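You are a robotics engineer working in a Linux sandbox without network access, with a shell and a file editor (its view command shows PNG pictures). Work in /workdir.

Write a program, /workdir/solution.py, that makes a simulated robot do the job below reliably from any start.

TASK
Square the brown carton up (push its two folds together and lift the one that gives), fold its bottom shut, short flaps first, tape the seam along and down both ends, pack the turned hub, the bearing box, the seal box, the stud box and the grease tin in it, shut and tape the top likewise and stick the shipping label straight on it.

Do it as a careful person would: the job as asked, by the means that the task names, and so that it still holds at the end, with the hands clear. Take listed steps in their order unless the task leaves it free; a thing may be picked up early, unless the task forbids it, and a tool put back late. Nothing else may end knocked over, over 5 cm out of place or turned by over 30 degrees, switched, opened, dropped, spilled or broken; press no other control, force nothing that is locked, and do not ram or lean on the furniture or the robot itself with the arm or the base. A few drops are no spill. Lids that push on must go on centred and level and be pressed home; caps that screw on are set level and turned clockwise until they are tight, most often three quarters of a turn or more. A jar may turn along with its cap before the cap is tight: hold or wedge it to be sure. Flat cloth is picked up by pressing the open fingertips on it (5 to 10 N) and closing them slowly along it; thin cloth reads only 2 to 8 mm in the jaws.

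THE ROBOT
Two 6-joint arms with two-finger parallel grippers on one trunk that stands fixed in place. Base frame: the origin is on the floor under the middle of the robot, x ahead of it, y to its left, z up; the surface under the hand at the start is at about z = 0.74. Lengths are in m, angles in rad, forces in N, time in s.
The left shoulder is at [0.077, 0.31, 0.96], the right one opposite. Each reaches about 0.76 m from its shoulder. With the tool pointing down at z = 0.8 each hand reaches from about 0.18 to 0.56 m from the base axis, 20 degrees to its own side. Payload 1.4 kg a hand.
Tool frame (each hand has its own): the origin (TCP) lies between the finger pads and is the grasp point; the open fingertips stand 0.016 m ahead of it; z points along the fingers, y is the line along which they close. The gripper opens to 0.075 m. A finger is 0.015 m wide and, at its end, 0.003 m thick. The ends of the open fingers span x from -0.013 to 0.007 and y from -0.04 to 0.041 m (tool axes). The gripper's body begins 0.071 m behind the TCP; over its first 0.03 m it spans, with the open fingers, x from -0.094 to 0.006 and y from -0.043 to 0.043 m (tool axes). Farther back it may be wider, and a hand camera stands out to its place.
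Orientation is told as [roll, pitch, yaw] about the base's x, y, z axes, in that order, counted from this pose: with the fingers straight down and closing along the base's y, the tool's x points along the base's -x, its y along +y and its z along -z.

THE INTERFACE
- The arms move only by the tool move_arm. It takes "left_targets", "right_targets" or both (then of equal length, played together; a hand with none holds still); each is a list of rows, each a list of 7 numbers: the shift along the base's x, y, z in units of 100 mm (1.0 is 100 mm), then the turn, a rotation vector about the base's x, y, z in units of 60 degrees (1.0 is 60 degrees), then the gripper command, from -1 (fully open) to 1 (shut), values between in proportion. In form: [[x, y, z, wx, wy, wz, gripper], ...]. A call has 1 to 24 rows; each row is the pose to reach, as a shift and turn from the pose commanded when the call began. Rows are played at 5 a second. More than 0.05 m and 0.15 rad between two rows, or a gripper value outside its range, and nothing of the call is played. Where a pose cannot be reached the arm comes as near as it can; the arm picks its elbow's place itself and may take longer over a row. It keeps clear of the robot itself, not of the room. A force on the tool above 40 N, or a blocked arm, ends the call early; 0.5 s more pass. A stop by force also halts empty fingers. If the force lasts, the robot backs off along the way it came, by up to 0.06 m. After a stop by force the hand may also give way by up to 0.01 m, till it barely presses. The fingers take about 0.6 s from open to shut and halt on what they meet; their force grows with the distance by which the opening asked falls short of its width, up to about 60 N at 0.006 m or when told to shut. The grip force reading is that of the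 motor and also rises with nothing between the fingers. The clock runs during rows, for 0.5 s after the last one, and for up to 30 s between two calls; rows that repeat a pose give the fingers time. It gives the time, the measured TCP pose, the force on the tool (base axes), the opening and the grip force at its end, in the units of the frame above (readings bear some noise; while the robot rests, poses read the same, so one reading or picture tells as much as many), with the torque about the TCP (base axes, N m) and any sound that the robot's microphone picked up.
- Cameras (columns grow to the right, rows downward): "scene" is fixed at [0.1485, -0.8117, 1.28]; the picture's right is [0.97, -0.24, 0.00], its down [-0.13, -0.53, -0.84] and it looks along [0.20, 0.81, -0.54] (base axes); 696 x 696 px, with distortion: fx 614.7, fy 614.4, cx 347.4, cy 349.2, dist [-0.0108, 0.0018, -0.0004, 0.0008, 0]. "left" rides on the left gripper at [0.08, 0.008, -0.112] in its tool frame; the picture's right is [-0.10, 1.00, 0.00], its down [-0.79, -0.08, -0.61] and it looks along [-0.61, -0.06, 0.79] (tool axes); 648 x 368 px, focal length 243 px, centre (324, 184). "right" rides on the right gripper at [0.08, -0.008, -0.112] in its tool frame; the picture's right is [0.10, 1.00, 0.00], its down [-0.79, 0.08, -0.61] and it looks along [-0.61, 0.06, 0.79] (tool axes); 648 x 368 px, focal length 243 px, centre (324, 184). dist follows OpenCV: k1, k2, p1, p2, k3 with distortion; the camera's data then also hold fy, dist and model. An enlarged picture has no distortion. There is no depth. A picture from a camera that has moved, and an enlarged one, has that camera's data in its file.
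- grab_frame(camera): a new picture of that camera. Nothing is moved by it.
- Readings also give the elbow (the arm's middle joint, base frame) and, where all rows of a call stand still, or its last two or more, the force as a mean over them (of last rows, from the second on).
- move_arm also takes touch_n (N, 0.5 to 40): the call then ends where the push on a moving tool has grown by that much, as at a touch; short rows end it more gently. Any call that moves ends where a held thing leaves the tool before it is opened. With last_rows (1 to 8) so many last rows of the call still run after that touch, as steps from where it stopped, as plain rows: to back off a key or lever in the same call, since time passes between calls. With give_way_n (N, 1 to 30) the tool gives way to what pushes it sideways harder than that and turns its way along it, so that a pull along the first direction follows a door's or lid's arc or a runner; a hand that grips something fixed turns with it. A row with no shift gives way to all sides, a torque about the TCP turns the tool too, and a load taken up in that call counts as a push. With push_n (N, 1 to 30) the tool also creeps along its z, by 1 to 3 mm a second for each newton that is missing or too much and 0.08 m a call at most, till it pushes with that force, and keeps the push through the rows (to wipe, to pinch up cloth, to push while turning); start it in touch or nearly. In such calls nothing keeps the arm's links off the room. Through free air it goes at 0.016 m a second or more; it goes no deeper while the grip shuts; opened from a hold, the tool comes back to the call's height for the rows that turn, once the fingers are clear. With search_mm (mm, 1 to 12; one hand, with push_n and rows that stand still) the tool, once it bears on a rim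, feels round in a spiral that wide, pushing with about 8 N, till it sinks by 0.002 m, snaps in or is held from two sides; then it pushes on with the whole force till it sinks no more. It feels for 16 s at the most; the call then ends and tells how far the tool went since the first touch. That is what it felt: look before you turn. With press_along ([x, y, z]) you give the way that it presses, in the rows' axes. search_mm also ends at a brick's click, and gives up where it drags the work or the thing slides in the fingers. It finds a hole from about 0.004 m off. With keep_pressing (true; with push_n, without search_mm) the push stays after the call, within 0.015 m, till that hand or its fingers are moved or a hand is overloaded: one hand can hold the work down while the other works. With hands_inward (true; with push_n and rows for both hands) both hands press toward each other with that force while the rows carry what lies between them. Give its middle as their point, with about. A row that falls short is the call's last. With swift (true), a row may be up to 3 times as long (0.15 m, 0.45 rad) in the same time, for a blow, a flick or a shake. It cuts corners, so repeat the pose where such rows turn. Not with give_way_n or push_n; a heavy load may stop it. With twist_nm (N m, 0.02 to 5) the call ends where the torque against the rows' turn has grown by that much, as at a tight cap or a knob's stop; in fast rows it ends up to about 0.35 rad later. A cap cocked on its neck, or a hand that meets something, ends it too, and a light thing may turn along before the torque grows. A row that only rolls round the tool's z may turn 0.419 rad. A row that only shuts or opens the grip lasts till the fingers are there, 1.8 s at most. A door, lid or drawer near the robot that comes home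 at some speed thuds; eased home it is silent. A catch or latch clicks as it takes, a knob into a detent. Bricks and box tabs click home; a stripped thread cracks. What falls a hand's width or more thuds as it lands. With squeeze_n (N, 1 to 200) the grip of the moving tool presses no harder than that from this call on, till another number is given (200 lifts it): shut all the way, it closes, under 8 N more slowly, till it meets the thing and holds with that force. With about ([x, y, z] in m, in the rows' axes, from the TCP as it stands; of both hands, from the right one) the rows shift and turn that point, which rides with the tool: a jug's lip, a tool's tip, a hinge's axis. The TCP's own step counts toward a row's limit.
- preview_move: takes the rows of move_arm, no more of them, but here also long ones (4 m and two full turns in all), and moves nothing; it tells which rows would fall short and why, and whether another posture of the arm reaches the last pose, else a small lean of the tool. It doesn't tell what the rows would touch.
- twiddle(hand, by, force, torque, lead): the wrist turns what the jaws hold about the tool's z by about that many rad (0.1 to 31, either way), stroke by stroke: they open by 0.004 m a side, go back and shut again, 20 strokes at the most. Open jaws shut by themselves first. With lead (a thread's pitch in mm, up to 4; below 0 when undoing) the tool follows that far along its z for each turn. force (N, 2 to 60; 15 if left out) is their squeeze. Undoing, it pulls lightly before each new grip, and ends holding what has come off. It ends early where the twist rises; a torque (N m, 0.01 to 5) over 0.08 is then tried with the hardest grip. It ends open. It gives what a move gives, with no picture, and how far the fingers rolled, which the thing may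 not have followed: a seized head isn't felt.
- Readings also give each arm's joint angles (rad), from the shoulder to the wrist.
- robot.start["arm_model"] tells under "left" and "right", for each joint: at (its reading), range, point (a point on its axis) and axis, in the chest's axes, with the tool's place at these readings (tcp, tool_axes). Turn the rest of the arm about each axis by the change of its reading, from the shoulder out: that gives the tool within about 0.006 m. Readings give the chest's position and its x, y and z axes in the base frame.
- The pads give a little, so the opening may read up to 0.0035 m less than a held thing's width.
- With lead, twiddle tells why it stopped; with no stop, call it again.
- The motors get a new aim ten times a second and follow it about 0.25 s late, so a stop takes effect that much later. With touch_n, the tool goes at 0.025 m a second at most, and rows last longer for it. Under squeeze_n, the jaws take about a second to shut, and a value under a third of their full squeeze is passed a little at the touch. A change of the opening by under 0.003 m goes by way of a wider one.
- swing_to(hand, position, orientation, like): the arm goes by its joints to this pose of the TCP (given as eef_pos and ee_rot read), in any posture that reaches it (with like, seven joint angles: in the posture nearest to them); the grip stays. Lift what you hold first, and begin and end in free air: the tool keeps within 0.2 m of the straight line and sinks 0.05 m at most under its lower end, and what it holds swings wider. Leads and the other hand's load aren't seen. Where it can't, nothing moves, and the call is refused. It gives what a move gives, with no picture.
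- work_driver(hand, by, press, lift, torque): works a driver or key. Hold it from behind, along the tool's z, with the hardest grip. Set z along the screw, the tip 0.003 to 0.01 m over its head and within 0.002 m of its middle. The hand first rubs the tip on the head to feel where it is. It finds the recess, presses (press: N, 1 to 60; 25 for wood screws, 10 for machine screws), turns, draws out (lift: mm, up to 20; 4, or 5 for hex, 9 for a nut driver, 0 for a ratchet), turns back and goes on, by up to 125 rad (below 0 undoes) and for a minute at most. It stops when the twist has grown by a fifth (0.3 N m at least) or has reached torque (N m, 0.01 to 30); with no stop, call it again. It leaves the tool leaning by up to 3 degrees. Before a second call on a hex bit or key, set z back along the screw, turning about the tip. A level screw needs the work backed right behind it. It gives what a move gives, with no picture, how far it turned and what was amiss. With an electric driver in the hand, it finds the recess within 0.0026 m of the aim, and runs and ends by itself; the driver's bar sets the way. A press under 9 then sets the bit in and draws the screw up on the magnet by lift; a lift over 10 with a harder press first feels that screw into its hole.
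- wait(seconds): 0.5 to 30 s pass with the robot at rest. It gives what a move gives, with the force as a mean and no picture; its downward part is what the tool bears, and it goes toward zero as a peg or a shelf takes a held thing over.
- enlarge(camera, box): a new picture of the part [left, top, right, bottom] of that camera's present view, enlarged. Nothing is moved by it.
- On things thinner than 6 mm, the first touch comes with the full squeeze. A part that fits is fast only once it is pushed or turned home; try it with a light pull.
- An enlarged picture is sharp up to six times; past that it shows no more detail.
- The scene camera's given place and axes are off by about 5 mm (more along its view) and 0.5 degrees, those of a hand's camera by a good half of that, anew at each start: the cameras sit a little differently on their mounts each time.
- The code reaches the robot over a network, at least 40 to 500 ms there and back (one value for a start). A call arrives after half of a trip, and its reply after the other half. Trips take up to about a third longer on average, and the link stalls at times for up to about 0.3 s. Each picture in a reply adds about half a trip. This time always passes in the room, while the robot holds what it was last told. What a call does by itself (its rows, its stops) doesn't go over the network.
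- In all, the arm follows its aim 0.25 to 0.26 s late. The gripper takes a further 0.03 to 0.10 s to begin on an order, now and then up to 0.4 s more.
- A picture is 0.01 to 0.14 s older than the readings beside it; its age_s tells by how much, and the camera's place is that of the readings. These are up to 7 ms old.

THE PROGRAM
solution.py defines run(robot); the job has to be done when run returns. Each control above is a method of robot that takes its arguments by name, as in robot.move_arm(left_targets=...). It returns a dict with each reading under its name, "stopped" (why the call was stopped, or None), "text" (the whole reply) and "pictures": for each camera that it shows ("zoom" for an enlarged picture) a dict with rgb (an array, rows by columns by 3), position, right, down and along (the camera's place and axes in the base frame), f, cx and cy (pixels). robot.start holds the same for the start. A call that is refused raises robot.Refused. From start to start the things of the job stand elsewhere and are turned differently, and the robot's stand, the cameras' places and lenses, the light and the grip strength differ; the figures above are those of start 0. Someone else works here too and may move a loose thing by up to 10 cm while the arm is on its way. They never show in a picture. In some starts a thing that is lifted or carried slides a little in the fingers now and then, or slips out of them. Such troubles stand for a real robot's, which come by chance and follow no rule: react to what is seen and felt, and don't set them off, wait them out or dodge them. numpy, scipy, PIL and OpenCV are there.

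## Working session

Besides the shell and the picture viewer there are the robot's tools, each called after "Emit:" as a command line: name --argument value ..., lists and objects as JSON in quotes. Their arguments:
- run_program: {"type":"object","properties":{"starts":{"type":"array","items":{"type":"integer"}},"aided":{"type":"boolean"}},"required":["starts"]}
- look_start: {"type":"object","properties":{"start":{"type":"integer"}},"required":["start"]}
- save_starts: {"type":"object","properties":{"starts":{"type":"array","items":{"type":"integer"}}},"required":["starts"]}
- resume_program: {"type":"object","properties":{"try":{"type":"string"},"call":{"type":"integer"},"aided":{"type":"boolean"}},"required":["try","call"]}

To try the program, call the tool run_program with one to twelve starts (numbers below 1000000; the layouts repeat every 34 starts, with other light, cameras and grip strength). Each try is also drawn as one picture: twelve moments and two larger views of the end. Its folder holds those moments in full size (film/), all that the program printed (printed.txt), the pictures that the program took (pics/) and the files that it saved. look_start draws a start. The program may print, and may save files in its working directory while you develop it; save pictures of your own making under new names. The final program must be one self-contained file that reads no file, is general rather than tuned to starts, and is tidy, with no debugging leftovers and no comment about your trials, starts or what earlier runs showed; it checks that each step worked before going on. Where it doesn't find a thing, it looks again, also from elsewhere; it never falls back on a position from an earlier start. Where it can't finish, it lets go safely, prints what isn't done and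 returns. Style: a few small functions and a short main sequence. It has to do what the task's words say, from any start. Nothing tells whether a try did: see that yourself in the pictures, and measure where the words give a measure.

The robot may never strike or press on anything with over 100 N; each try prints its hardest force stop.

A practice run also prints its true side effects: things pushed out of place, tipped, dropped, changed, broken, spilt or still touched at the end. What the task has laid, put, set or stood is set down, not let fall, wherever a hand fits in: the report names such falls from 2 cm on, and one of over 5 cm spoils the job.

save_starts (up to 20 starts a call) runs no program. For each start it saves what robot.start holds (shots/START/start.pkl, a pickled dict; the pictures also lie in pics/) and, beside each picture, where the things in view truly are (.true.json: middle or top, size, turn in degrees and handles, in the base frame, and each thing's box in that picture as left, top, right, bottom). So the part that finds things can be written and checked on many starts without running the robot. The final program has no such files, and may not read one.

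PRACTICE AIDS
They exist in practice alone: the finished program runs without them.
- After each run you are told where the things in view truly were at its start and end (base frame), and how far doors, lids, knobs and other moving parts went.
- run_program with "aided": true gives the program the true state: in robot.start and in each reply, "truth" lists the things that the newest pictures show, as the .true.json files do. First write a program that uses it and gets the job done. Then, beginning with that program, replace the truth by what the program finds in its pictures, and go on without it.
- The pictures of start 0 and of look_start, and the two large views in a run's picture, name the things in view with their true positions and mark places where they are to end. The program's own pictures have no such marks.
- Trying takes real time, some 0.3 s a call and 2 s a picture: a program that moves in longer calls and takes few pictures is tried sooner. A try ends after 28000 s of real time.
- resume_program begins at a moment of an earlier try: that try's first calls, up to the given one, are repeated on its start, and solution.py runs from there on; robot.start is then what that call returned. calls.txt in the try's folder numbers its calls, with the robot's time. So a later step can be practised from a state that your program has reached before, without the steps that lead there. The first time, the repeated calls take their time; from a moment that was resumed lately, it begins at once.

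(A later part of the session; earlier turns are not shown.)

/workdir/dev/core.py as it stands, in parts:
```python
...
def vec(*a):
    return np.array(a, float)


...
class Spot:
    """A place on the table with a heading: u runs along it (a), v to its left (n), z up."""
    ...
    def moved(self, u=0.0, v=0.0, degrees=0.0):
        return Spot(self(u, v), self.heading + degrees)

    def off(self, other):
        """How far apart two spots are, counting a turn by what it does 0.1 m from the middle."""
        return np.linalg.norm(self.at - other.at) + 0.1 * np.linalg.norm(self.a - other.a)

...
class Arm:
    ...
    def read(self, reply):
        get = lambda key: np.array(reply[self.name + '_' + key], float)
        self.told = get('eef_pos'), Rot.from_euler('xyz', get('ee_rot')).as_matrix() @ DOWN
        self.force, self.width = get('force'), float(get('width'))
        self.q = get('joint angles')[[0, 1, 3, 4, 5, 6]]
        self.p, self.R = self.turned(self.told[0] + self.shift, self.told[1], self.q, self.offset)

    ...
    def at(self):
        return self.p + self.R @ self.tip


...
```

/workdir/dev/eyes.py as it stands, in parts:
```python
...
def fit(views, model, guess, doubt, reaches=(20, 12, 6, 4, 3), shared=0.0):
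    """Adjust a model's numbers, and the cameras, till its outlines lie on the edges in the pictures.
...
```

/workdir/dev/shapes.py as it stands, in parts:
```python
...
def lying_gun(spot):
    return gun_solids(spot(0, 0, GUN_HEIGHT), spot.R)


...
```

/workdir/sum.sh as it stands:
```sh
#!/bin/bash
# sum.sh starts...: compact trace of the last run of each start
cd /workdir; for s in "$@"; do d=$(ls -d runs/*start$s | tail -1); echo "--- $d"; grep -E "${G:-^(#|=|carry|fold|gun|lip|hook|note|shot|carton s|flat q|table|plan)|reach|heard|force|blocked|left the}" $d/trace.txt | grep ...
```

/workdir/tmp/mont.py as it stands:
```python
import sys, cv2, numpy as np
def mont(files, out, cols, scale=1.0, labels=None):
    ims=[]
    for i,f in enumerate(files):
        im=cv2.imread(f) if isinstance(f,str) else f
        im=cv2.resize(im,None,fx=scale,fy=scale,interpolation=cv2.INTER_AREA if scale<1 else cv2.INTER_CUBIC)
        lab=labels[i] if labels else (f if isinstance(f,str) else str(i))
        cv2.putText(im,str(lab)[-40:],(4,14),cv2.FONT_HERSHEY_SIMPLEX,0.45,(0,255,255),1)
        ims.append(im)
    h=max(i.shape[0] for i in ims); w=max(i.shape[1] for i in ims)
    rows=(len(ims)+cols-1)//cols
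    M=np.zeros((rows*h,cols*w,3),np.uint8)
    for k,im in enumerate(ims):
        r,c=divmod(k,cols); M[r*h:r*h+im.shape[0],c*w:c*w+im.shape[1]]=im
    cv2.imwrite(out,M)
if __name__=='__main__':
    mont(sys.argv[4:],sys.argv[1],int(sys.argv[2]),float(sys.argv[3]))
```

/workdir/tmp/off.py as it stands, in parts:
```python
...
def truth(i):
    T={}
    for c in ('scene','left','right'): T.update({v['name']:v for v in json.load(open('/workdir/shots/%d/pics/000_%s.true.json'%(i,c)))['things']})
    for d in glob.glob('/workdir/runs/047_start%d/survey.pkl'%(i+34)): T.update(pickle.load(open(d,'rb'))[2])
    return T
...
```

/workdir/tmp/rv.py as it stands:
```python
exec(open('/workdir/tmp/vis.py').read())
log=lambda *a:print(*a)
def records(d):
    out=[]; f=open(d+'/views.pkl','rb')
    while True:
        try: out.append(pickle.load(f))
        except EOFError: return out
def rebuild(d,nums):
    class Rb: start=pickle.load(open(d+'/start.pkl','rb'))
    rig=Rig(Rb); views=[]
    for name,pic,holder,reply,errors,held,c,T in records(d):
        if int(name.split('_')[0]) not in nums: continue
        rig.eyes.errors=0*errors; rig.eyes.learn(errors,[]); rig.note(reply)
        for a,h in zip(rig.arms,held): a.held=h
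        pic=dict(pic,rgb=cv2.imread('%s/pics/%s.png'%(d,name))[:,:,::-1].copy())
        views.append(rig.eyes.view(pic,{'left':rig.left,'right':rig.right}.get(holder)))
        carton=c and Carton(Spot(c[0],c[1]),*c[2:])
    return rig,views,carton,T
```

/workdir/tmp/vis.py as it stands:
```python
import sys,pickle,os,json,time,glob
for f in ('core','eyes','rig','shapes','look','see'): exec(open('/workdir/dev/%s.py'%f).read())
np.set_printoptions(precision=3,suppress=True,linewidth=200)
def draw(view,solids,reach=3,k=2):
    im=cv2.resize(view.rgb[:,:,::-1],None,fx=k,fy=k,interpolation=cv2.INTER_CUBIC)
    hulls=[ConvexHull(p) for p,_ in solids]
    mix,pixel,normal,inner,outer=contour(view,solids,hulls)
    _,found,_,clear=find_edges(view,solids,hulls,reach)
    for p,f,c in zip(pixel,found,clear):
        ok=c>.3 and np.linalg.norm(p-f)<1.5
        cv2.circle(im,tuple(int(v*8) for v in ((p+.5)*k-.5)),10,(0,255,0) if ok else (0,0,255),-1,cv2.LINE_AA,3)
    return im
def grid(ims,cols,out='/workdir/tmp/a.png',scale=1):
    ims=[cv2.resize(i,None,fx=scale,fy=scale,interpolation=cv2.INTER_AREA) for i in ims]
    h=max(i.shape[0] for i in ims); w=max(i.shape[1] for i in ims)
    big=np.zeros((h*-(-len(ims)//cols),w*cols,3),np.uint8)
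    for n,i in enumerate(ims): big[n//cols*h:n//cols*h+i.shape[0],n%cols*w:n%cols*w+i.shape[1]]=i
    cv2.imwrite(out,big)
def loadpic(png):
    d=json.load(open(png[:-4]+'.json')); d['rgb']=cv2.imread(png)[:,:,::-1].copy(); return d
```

```bash
cd /workdir && for s in 112 124; do grep -vE '^[L] t' runs/062_start$s/trace.txt | awk '/===== room/{f=1} f||/red tape/' | head -22 | cut -c1-110; done; grep -h -m1 "^# red tape" runs/06[02]*/trace.txt | cut -c12-; python3 - <<'EOF'
exec(open('tmp/off.py').read())
for i in range(34):
    g=truth(i).get('red tape gun')
    if g: s=Spot(g['centre'],g['yaw']); print(i,s.at[:2],round(s.heading),'r%.2f'%np.linalg.norm(s(-.045,-.017)[:2]-(.06,-.3)),end='; ')
EOF
```

```text
# red tape 0.669,-0.743,88 
===== room t=34.10 cpu 7 20:15:27
gun rest [ 0.41 -0.7   0.74] 20.0 0.12
R t40 at 684,-608,894 e -1,1,2 d 0,0,0 F -2,1,0 w74.8 c2/1 
R t43 at 665,-778,862 e -19,11,14 d 6,7,5 F -1,1,0 w74.8 c25/10  right hand out of reach, approached as far as
R t44 at 664,-778,862 e 0,0,0 d 0,0,0 F 0,1,0 w74.8 c2/1 
R t47 at 669,-776,873 e -15,13,25 d 4,4,3 F 0,0,0 w74.8 c30/6  right hand out of reach, approached as far as t
R t48 at 669,-775,873 e 0,0,0 d 0,0,0 F 1,0,-2 w74.8 c2/1 
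R t50 at 668,-776,874 e -16,12,26 d 4,5,4 F 0,0,2 w74.8 c32/7  right hand out of reach, approached as far as t
R t51 at 667,-775,864 e 0,0,0 d 0,0,0 F -2,1,1 w74.8 c11/1 
note move the tape gun right hand out of reach, approached as far as the arm can
R t56 at 647,-761,931 e -1,1,-10 d 1,1,0 F -3,1,0 w74.8 c10/1 
carton q 0.94
## 038 0.498,-0.372,-108 w2 [ 0  0  1 -1] err 6,3,-0 
R t60 at 665,-775,860 e -19,13,12 d 7,8,5 F 1,0,-1 w74.7 c25/11  right hand out of reach, approached as far as
R t62 at 665,-774,858 e 0,0,0 d 0,0,0 F -3,2,1 w74.8 c3/1 
R t64 at 668,-777,875 e -16,12,27 d 4,5,4 F 1,-1,-1 w74.8 c32/7  right hand out of reach, approached as far as
R t65 at 668,-776,868 e 0,0,0 d 0,0,0 F 0,-1,0 w74.8 c7/1 
R t68 at 670,-775,877 e -14,13,29 d 3,4,4 F -1,1,1 w74.8 c33/6  right hand out of reach, approached as far as 
R t68 at 671,-775,877 e 0,0,0 d 0,0,0 F -1,0,0 w74.8 c2/1 
note move the tape gun right hand out of reach, approached as far as the arm can
R t73 at 652,-762,943 e 0,0,-10 d 0,1,0 F 0,1,0 w74.8 c10/1 
# red tape 0.588,-0.709,15 
===== room t=32.10 cpu 6 20:14:33
gun rest [ 0.418 -0.68   0.74 ] 20.0 0.12
R t38 at 577,-681,856 e 3,1,0 d 0,0,0 F 4,-3,0 w75.0 c8/2 
R t39 at 551,-736,851 e 3,1,3 d 0,0,0 F -5,4,0 w75.0 c9/2 
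find [ 0.602 -0.706 14.29 ] score 0.55 q 0.43
# red tape 0.602,-0.706,14 err 20,0,0
R t41 at 568,-740,823 e 5,-6,25 d -2,-2,0 F 0,-3,5 w75.0 c26/3 
R t42 at 570,-741,821 e 8,-8,23 d -2,-3,0 F -5,4,7 w74.9 c46/5 
R t43 at 570,-742,820 e 8,-8,22 d -2,-3,0 F -5,2,9 w74.8 c65/8 
R t44 at 570,-742,820 e 8,-9,22 d -2,-3,0 F -1,-2,10 w74.8 c85/10 
R t45 at 575,-738,775 e 13,-4,7 d -1,-3,0 F -1,0,2 w74.9 c73/10 stopped in row 3 (right hand): the force on th
R t46 at 575,-738,776 e 0,0,0 d 0,0,0 F 1,-1,2 w74.9 c6/2 
note move the tape gun stopped in row 3 (right hand): the force on the tool passed its limit at 40 N (the read
R t51 at 558,-733,856 e 0,1,-7 d 0,0,0 F -1,1,-1 w74.9 c9/2 
carton q 0.94
## 041 0.469,-0.373,-101 w2 [-1 -1  0 -1] err -1,3,0 
R t54 at 562,-736,850 e -1,-3,2 d 0,0,0 F -3,3,0 w74.9 c4/2 
find [ 0.628 -0.718 18.114] score 0.47 q 0.37
# red tape 0.628,-0.718,18 err 13,0,2
note move the tape gun the tape gun has been moved
R t60 at 545,-730,927 e -1,1,-10 d 1,1,0 F 3,-2,0 w74.9 c11/2 
0.438,-0.519,0 
0.597,-0.560,33 
0.478,-0.670,13 
0.488,-0.522,11 
0.579,-0.522,20 
0.489,-0.562,-8 
0.445,-0.518,1 
0.596,-0.556,32 
0.477,-0.668,13 
0.548,-0.615,3 
0.669,-0.743,88 
0.581,-0.522,20 
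0.472,-0.592,18 
0.588,-0.709,15 
0.540,-0.669,-6 
0.538,-0.566,11 
0 [ 0.441 -0.517] 0 r0.41; 1 [ 0.484 -0.58 ] -11 r0.47; 2 [ 0.591 -0.555] 31 r0.58; 4 [ 0.474 -0.664] 12 r0.54; 6 [ 0.546 -0.607] 3 r0.55; 13 [ 0.444 -0.536] 5 r0.43; 16 [ 0.497 -0.597] 21 r0.52; 19 [ 0.434 -0.566] 10 r0.44; 28 [ 0.534 -0.566] 10 r0.52; 31 [ 0.508 -0.458] 11 r0.45; 
```

```bash
cd /workdir && head -8 runs/062_start112/trace.txt | grep -v '^[LR] t' | cut -c1-100; grep -B4 -m1 "^# red" runs/062_start112/trace.txt | cut -c1-100; ls runs/062_start112/pics/*_right.png | head -6; ls runs/062_start124/pics/*png | sed -n 12,16p; python3 tmp/mont.py tmp/m1.png 2 1 $(ls runs/062_start112/pics/*_right.png | head -5) $(ls runs/062_start124/pics/*_right.png | sed -n 6p)
```

```text
flat q 0.95
find [ 0.669 -0.743 87.939] score 0.60 q 0.49
find [ 0.651 -0.04  -9.428] score 0.71 q 0.85
## 021 0.498,-0.372,-109 w2 [0 0 0 0] err 5,4,-1 
# red tape 0.669,-0.743,88 
runs/062_start112/pics/000_right.png
runs/062_start112/pics/005_right.png
runs/062_start112/pics/010_right.png
runs/062_start112/pics/015_right.png
runs/062_start112/pics/020_right.png
runs/062_start112/pics/038_right.png
runs/062_start124/pics/021_scene.png
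runs/062_start124/pics/027_zoom.png
runs/062_start124/pics/028_right.png
runs/062_start124/pics/039_zoom.png
runs/062_start124/pics/040_left.png
```

View /workdir/tmp/m1.png

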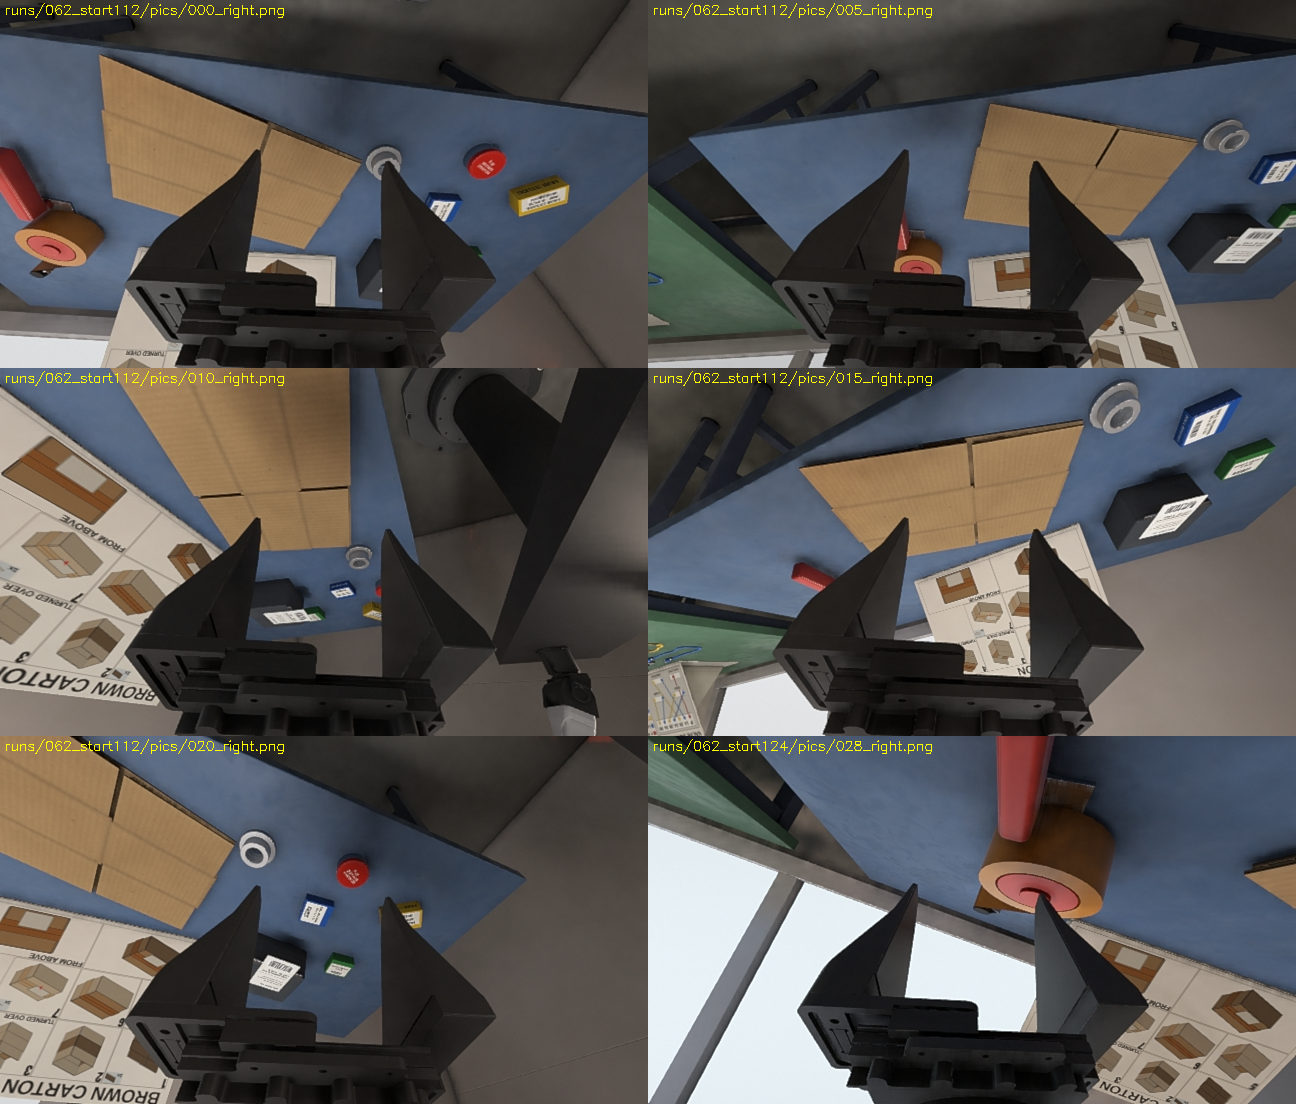

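```bash
cd /workdir && cat > tmp/h3.py <<'EOF'
exec(open('/workdir/tmp/rv.py').read())
d='runs/062_start124'
t=[r for r in records(d) if r[0].startswith('028')][0][7]['red tape gun']; g=Spot(t['centre'],t['yaw']); print(g.at,g.heading)
rig,views,c,T=rebuild(d,(27,28)); v=views[-1]
print(rig.eyes.errors[15:30]*1000)
ims=[draw(v,lying_gun(g),3,1),draw(v,lying_gun(Spot((.602,-.706),14.3)),3,1)]
for k in (1,3,6):
    w=copy(v); w.doubt=v.doubt*k
    for st in (g,Spot((.602,-.706),14.3)):
        f=fit([w],lambda x:lying_gun(Spot(x,x[2])),vec(*st.at[:2],st.heading),vec(.02,.02,20),(10,6,4,3,3))
        m=f.moves[0]; rel=v.pivot+Rot.from_rotvec(-m[3:]).apply(Spot(f.numbers,f.numbers[2])(-.045,-.017,.028)-v.pivot-m[:3])
        print(k,f.numbers,'q%.2f'%f.quality,m[:3]*1000,np.degrees(m[3:]),'rel',(rel-g(-.045,-.017,.028))*1000)
ims.append(draw(w.moved(m),lying_gun(Spot(f.numbers,f.numbers[2])),3,1))
grid([i[:230,150:500] for i in ims],3,scale=1.3)
EOF
python3 tmp/h3.py
```

```text
[ 0.582 -0.706  0.74 ] 14.0
[  4.583  -3.628   8.606  16.558  12.545 -40.059   0.272  -2.401   2.187   1.091  -2.163  -1.19    1.932  -3.799   1.407]
1 [ 0.599 -0.706 15.028] q0.49 [-0.094 -0.001 -0.908] [-0.028  0.065  0.002] rel [17.419 -0.451  0.922]
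1 [ 0.599 -0.706 14.972] q0.47 [ 0.015 -0.001 -0.69 ] [-0.025  0.053 -0.001] rel [17.967 -0.421  0.702]
3 [ 0.594 -0.706 14.954] q0.47 [-0.597  0.015 -3.429] [-0.257  0.421  0.015] rel [13.426 -0.597  3.49 ]
3 [ 0.595 -0.706 14.919] q0.48 [ 0.343  0.014 -3.212] [-0.259  0.335 -0.011] rel [13.82  -0.563  3.267]
6 [ 0.588 -0.706 15.074] q0.47 [-1.297 -0.076 -6.269] [ 0.431 -0.205  0.025] rel [ 7.936 -0.871  6.235]
6 [ 0.595 -0.706 15.211] q0.53 [ 1.391  0.006 -2.695] [-0.056  1.37  -0.049] rel [14.286 -0.781  2.849]
```

View /workdir/tmp/a.png

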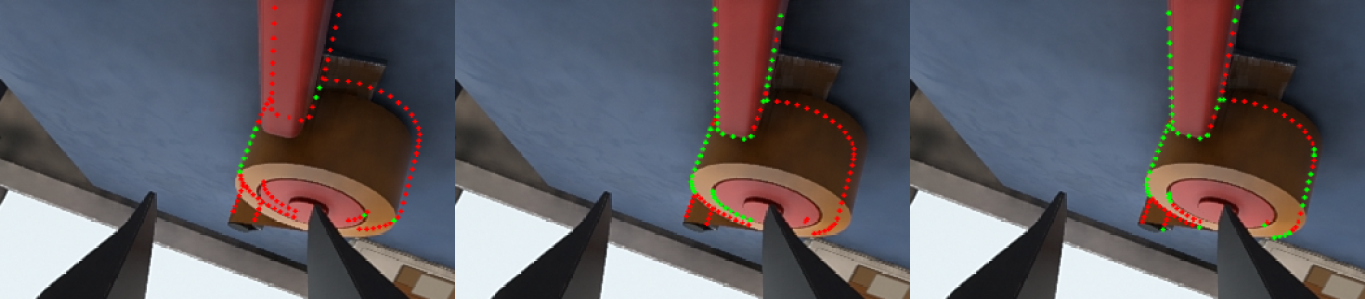

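```bash
cd /workdir && awk '/move slide right bearing/{n++} n==1' runs/062_start130/trace.txt | cut -c1-100 | head -14; echo; awk '/move slide left stud/{n++} n==1' runs/062_start130/trace.txt | cut -c1-100 | head -12; echo;  awk '/move slide right stud/{n++} n==1' runs/062_start106/trace.txt | grep -v '^L t' | cut -c1-100 | head -22; grep "^# stud\|^table" runs/062_start106/trace.txt | head -4;  ls runs/062_start106/pics/*png | tail -32 | head -6
```

```text
move slide right bearing box [ 0.674 -0.094  0.74 ] 50.0 0.07
L t91 at 360,360,1018 e 0,-1,-2 d 0,1,0 F 0,0,-1 w74.4 c7/1 
R t94 at 673,-42,803 e -1,2,3 d 0,0,0 F -4,-2,1 w0.0 c6/2 
find [ 0.674 -0.043 23.2  ] score 0.68 q 0.82
# bearing  0.674,-0.043,23 err 6,5,-1
R t95 at 675,-40,779 e 1,3,7 d 0,0,0 F 1,0,1 w0.0 c10/2 
R t96 at 673,-43,771 e 0,0,-1 d 0,0,0 F -4,-2,0 w0.0 c8/2 
R t102 at 673,-94,772 e -1,0,-10 d 0,0,0 F 5,1,-2 w0.0 c0/2 
R t103 at 671,-92,807 e -3,1,-13 d 0,1,0 F 2,1,-2 w0.0 c4/2 
find [ 0.674 -0.043 23.495] score 0.66 q 0.71
# bearing  0.674,-0.043,23 err 6,5,0
move right bearing box 46 0.02

move slide left stud box [0.493 0.055 0.74 ] 25.0 0.07
R t57 at 360,-356,1017 e 0,4,-3 d 0,0,0 F 2,-1,0 w74.6 c3/2 
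L t60 at 532,33,808 e -4,2,0 d 0,1,0 F -4,3,-1 w0.3 c8/1 
find [ 0.536  0.031 94.343] score 0.72 q 0.70
# stud box 0.536,0.031,94 err 3,3,0
L t61 at 535,31,785 e -2,0,5 d 0,0,0 F 0,0,1 w0.3 c8/1 
L t62 at 535,32,779 e -2,0,-1 d 0,0,0 F 0,-1,0 w0.3 c7/1 
L t63 at 536,31,779 e 0,-1,-1 d 0,0,0 F -4,2,0 w0.3 c6/1 
L t68 at 492,57,811 e 0,2,-7 d 0,0,0 F 3,-2,-2 w0.3 c6/1 
L t69 at 493,56,821 e 0,0,-7 d 0,0,0 F -3,1,1 w0.3 c5/1 
find [ 0.502  0.051 94.337] score 0.72 q 0.73
# stud box 0.502,0.051,94 err 3,3,1

move slide right stud box [ 0.547 -0.267  0.74 ] 25.0 0.0
R t282 at 627,-269,810 e 0,-2,2 d 0,0,0 F 2,0,0 w0.4 c12/2 
find [ 0.627 -0.265 92.381] score 0.70 q 0.67
# stud box 0.627,-0.265,92 err 8,0,-1
R t284 at 628,-268,784 e 0,-3,4 d 0,0,0 F -3,0,1 w0.4 c14/3 
R t284 at 625,-264,777 e -2,1,-3 d 0,0,0 F 0,0,1 w0.4 c10/3 
R t285 at 628,-265,780 e 1,1,0 d 0,0,0 F -3,-1,0 w0.4 c10/3 
R t291 at 549,-267,794 e 1,0,-6 d 0,0,0 F -1,0,-1 w0.4 c6/2 
R t292 at 545,-266,822 e -2,1,-6 d 0,0,0 F -2,0,-1 w0.4 c5/2 
find [ 0.585 -0.129 44.452] score 0.20 q 0.11
find [ 0.553 -0.122 87.901] score 0.20 q 0.08
find [ 0.668 -0.323 55.325] score 0.18 q 0.01
find [ 0.669 -0.292 55.044] score 0.17 q 0.01
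R t296 at 279,-521,1039 e -1,-1,-1 d 0,0,0 F 1,0,0 w74.9 c17/3 
R t303 at 378,-421,1010 e -2,-1,0 d 0,0,-1 F 0,-1,1 w74.9 c14/3 
R t309 at 319,-300,990 e -1,0,0 d 0,1,0 F 0,1,0 w74.9 c12/2 
R t318 at 319,-62,1030 e -1,-2,0 d 0,0,0 F -2,-2,-2 w74.9 c7/3 
find [ 0.326 -0.287 14.265] score 0.23 q 0.28
find [  0.336  -0.382 104.034] score 0.22 q 0.37
find [  0.33   -0.36  104.289] score 0.23 q 0.35
find [ 0.315 -0.24  13.947] score 0.22 q 0.42
R t325 at 280,-520,1077 e 0,0,-3 d 0,0,0 F 1,-1,2 w74.9 c16/2 
table [ 0.27 -0.95] [0.654 0.3  ]
table [ 0.27 -0.95] [0.71 0.3 ]
# stud box 0.627,-0.267,93 err 8,-2,0
# stud box 0.627,-0.265,92 err 8,0,-1
runs/062_start106/pics/221_zoom.png
runs/062_start106/pics/222_left.png
runs/062_start106/pics/225_zoom.png
runs/062_start106/pics/226_left.png
runs/062_start106/pics/245_zoom.png
runs/062_start106/pics/246_left.png
```

```bash
cd /workdir && G='^(=|note|plan|move|table|grip t|# turned)|leant|left the|reach|blocked|force' V='^note [0-9]+ [0-9]+ r|^note tape \[' W=150 P=0 T=30 ./sum.sh 108 119; awk '/===== pack/{f=1} f' runs/062_start108/trace.txt | grep '^find' | head -5
```

```text
--- runs/062_start108
table [ 0.318 -0.95 ] [0.622 0.34 ]
# turned h 0.481,0.065,-9 err 5,-1,-0
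===== room t=30.90 cpu 7 20:15:30
plan 0.45,-0.13,-80 e-0.01 | 0.45,-0.17,-75 e0.06 | 0.44,-0.20,-42 e0.04 |
move left stud box 0 0.1
move left turned hub 0 0.1
# turned h 0.481,0.063,-6 err 5,-3,0
grip turned hub 0.0379
# turned h 0.472,0.252,-6 err 5,-4,-0
move right bearing box 20 0.1
move left bearing box 0 0.1
===== square t=273.50 cpu 16 20:19:56
===== stand t=378.80 cpu 21 20:21:52
note turn the carton over the carton has been moved
===== short t=455.40 cpu 25 20:23:21
===== long t=479.80 cpu 26 20:23:49
===== tape t=541.80 cpu 30 20:25:03
===== flip t=694.90 cpu 35 20:28:27
===== pack t=744.10 cpu 40 20:29:19
move left turned hub None -inf
move slide left turned hub [0.472 0.302 0.74 ] 25.0 0.07
# turned h 0.473,0.253,-6 err 6,-3,-0
note FAIL pack Stuck('the turned hub is not to be seen') [('until', 1205), ('<lambda>', 1889), ('pack_good', 1877), ('hand_over', 1858), ('move_good',
--- runs/062_start119
===== short t=305.40 cpu 21 20:20:01
===== long t=332.00 cpu 22 20:20:31
===== tape t=393.20 cpu 24 20:21:39
===== flip t=542.80 cpu 27 20:25:15
===== pack t=589.30 cpu 30 20:26:10
move left turned hub None -inf
move slide left turned hub [0.692 0.227 0.74 ] 40.0 0.07
# turned h 0.695,0.181,-7 err 5,8,-0
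# turned h 0.693,0.227,-7 err 6,10,0
move left turned hub None -inf
move slide left turned hub [0.693 0.277 0.74 ] 40.0 0.07
# turned h 0.691,0.224,-8 err 4,7,0
# turned h 0.689,0.272,-7 err 5,9,0
move left turned hub None -inf
move slide left turned hub [0.689 0.322 0.74 ] 40.0 0.07
# turned h 0.688,0.270,-7 err 4,7,0
# turned h 0.687,0.321,-7 err 4,9,0
move left turned hub None -inf
move slide left turned hub [0.687 0.371 0.74 ] 40.0 0.07
# turned h 0.683,0.316,-6 err 0,4,-0
# turned h 0.680,0.361,-6 err 0,5,-0
move left turned hub None -inf
move slide left turned hub [0.68  0.411 0.74 ] 40.0 0.07
# turned h 0.680,0.361,-6 err 0,5,-0
# turned h 0.669,0.399,-8 err -4,1,0
move left turned hub None -inf
move slide left turned hub [0.619 0.399 0.74 ] 40.0 0.07
# turned h 0.670,0.400,-7 err -3,2,-0
# turned h 0.620,0.398,-7 err -2,3,-0
note FAIL pack Stuck('could not pack the turned hub') [('until', 1211)]
find [ 0.47   0.249 -7.386] score 0.53 q 0.29
find [ 0.442  0.215 -6.853] score 0.55 q 0.06
find [ 0.44   0.186 -6.926] score 0.55 q 0.02
find [ 0.558  0.162 -7.265] score 0.49 q 0.04
find [ 0.473  0.253 -6.081] score 0.78 q 0.52
```

```bash
cd /workdir && G='^(=|note|plan|hook|lip|##|shot)|leant|left the|reach|blocked|force' V='^note [0-9]+ [0-9]+ r|^note tape \[' W=170 P=0 T=200 ./sum.sh 123 | sed -n '3,28p';  G='^(=|note|plan|hook|lip|##|shot)|leant|left the|reach|blocked|force' V='^note [0-9]+ [0-9]+ r|^note tape \[' W=170 P=0 T=200 ./sum.sh 126 | sed -n '4,28p'
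```

```text
===== room t=30.20 cpu 7 20:14:34
plan 0.41,-0.31,-120 e0.07 | 0.37,-0.25,-75 e0.06 | 0.44,-0.18,-42 e0.05 |
===== square t=125.80 cpu 29 20:17:00
## 103 0.428,-0.273,-76 w3 [0 0 0 1] err -1,3,-0 
L t141 at 437,-225,757 e -3,33,4 d 5,2,1 F 1,2,4 w0.0 c60/4  left row 13 (row 13: the arm is stretched; short by 0.01 m and 0.017 rad)
R t141 at 360,-450,757 e 35,8,4 d 0,-2,1 F 0,3,14 w0.0 c68/6  left row 13 (row 13: the arm is stretched; short by 0.01 m and 0.017 rad)
note square the carton up left hand out of reach, approached as far as the arm can
## 118 0.394,-0.360,-113 w3 [0 0 0 0] err -2,3,0 
L t154 at 439,-226,803 e -8,10,3 d 1,1,0 F 1,-1,0 w0.0 c19/1  left row 4 (row 4: the arm is stretched; short by 0.013 m and 0.0 rad)
L t155 at 446,-235,816 e -1,1,16 d -1,-1,0 F -1,1,0 w0.0 c26/4  left row 2 (row 2: the arm is stretched; short by 0.008 m and 0.017 rad)
L t157 at 448,-240,826 e 2,-4,26 d -2,-2,0 F -1,1,1 w0.0 c36/6  left row 2 (row 2: the arm is stretched; short by 0.019 m and 0.052 rad)
note square the carton up left hand out of reach, approached as far as the arm can
## 132 0.394,-0.360,-113 w3 [ 0  0  0 -1] err -2,3,0 
## 137 0.394,-0.359,-113 w3 [ 1  0  0 -1] err -3,2,0 
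L t168 at 445,-235,811 e -1,-1,41 d -3,-2,0 F 0,0,0 w0.0 c50/6  left row 1 (row 1: the arm is stretched; short by 0.029 m and 0.035 rad)
R t168 at 359,-445,771 e 2,1,1 d 0,0,0 F 0,0,2 w0.0 c11/3  left row 1 (row 1: the arm is stretched; short by 0.029 m and 0.035 rad)
note square the carton up left hand out of reach, approached as far as the arm can
## 146 0.394,-0.360,-113 w3 [ 0  0  0 -1] err -2,3,-0 
L t178 at 446,-235,820 e -1,1,20 d -1,-1,0 F 0,1,0 w0.0 c30/4  left row 4 (row 4: the arm is stretched; short by 0.009 m and 0.0 rad)
L t180 at 444,-233,805 e -3,3,5 d 0,0,0 F 0,-1,-1 w0.0 c16/3  left row 2 (row 2: the arm is stretched; short by 0.008 m and 0.017 rad)
L t181 at 443,-232,802 e -3,4,2 d 0,0,0 F -1,0,1 w0.0 c14/3  left row 2 (row 2: the arm is stretched; short by 0.005 m and 0.0 rad)
note square the carton up left hand out of reach, approached as far as the arm can
## 159 0.394,-0.360,-113 w3 [ 0  0  0 -1] err -3,3,0 
L t191 at 444,-234,825 e -2,1,25 d -1,-1,0 F -1,1,-1 w0.0 c35/4  left row 4 (row 4: the arm is stretched; short by 0.019 m and 0.0 rad)
L t193 at 440,-227,794 e -7,8,-6 d 1,1,0 F 0,0,0 w0.0 c12/1  left row 2 (row 2: the arm is stretched; short by 0.013 m and 0.017 rad)
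L t195 at 444,-234,807 e -3,2,7 d -1,-1,0 F -1,2,1 w0.0 c18/3  left row 2 (row 2: the arm is stretched; short by 0.009 m and 0.017 rad)
plan 0.47,-0.29,-110 e-0.03 | 0.45,-0.17,-75 e0.06 | 0.46,-0.18,-42 e0.06 |
===== square t=122.60 cpu 13 20:17:09
## 124 0.468,-0.323,-83 w2 [ 0  0 -1 -1] err 2,4,0 
## 134 0.458,-0.359,-110 w3 [ 0 -1  1 -1] err 2,4,0 
hook 38.0 pin 33.0 -55.0 0.03
## 140 0.456,-0.360,-110 w3 [ 1 -1  1 -2] err 4,2,0 
lip height 0.0653190025889927 ((0.7446066973153503), (0.7571680075653479))
## 154 0.470,-0.362,-112 w2 [ 0 -1  1 -1]  
shot 159 gape 
## 165 0.466,-0.367,-112 w3 [ 2 -1  1 -2]  
## 171 0.469,-0.363,-111 w3 [ 1 -2  2 -2] err 0,4,-0 
## 182 0.463,-0.363,-114 w3 [ 0 -1  1 -1] err 1,5,0 
## 187 0.463,-0.362,-114 w3 [ 0 -3  3 -1] err -1,4,0 
## 198 0.462,-0.364,-114 w3 [ 0 -1  2 -1] err 2,4,0 
## 203 0.463,-0.361,-114 w3 [ 0 -3  3 -1] err -1,4,0 
## 214 0.462,-0.364,-114 w3 [ 0 -1  2 -1] err 1,4,0 
## 219 0.463,-0.362,-114 w3 [ 0 -3  3 -1] err -1,4,0 
## 228 0.462,-0.364,-114 w3 [ 0 -1  2 -1] err 0,4,0 
## 233 0.463,-0.362,-114 w3 [ 0 -3  3 -1] err -1,4,-0 
## 244 0.462,-0.364,-114 w3 [ 0 -1  2 -1] err 1,4,0 
## 249 0.463,-0.362,-114 w3 [ 0 -3  3 -1] err -1,4,0 
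## 259 0.462,-0.364,-114 w3 [ 0 -1  2 -1] err 1,4,0 
## 264 0.463,-0.362,-114 w3 [ 0 -2  3 -1] err -1,4,0 
## 273 0.462,-0.364,-114 w3 [ 0 -1  2 -1] err 1,4,0 
note FAIL square Stuck('could not square the carton up') [('until', 1211)]
```

```bash
cd /workdir && G='^(=|note|plan|gun rest)|leant|left the|reach|blocked|force' V='^note [0-9]+ [0-9]+ r|^note tape \[' W=200 P=0 T=200 ./sum.sh 104 | sed -n '2,30p'; grep -h "has been moved" runs/06*/trace.txt | sort | uniq -c; for d in runs/06[02]*; do grep -A40 "^lip height" $d/trace.txt | grep -E "^lip|^##" | awk '/^lip/{printf "%.1f>", $3; n=0} /^##/{n++; if(n==2) printf "%s ", $4}'; echo -n "(${d#*start}) "; done
```

```text
===== room t=34.50 cpu 7 20:15:53
gun rest [ 0.466 -0.66   0.74 ] 20.0 0.12
plan 0.52,-0.17,-100 e-0.05 | 0.50,-0.17,-75 e0.06 | 0.49,-0.14,-42 e0.01 |
===== square t=132.70 cpu 14 20:17:59
===== stand t=231.30 cpu 18 20:19:56
===== short t=260.80 cpu 20 20:20:28
===== long t=337.20 cpu 23 20:21:48
===== tape t=403.50 cpu 25 20:23:03
L t498 at 477,-95,913 e 0,3,4 d 1,1,1 F -4,2,12 w0.0 c97/13  left row 10 (row 10: the arm would meet the other arm; short by 0.005 m and 0.017 rad
note tape the seam left hand out of reach, approached as far as the arm can
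L t610 at 486,-93,916 e 0,3,6 d 2,0,1 F 0,1,6 w0.1 c95/12  left row 6 (row 6: the arm would meet the other arm; short by 0.005 m and 0.017 rad)
note tape the seam left hand out of reach, approached as far as the arm can
L t722 at 498,-90,919 e 2,3,9 d 1,0,2 F 2,0,2 w0.2 c101/13  left row 3 (row 3: the arm would meet the other arm; short by 0.006 m and 0.017 rad)
note tape the seam left hand out of reach, approached as far as the arm can
L t828 at 512,-81,928 e 6,8,-7 d 0,1,1 F 2,0,1 w0.0 c15/1  the left forearm leant on something, up to 6 N:
L t829 at 513,-79,927 e 0,0,0 d 0,0,0 F -2,0,0 w0.0 c5/0  the left forearm leant on something, up to 5 N:
note tape the seam the left forearm leant on something, up to 6 N
note FAIL tape Stuck('could not tape the seam') [('until', 1211)]
      3 note move the tape gun the tape gun has been moved
      1 note tape the seam the tape gun has been moved
      1 note turn the carton over the carton has been moved
-0.7>w11 -0.8>w76 (68) (70) (72) -1.1>w11 -1.6>w75 (75) -0.5>w10 -0.5>w74 (85) -0.6>w10 -0.6>w24 -1.5>w81 (93) -1.5>w10 -2.1>w75 (102) -0.7>w11 -0.7>w78 (104) (106) -2.1>w10 -2.4>w72 (108) (112) -1.2>w10 -0.2>w76 (119) (123) (124) 0.1>w3 (126) (130) 
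```

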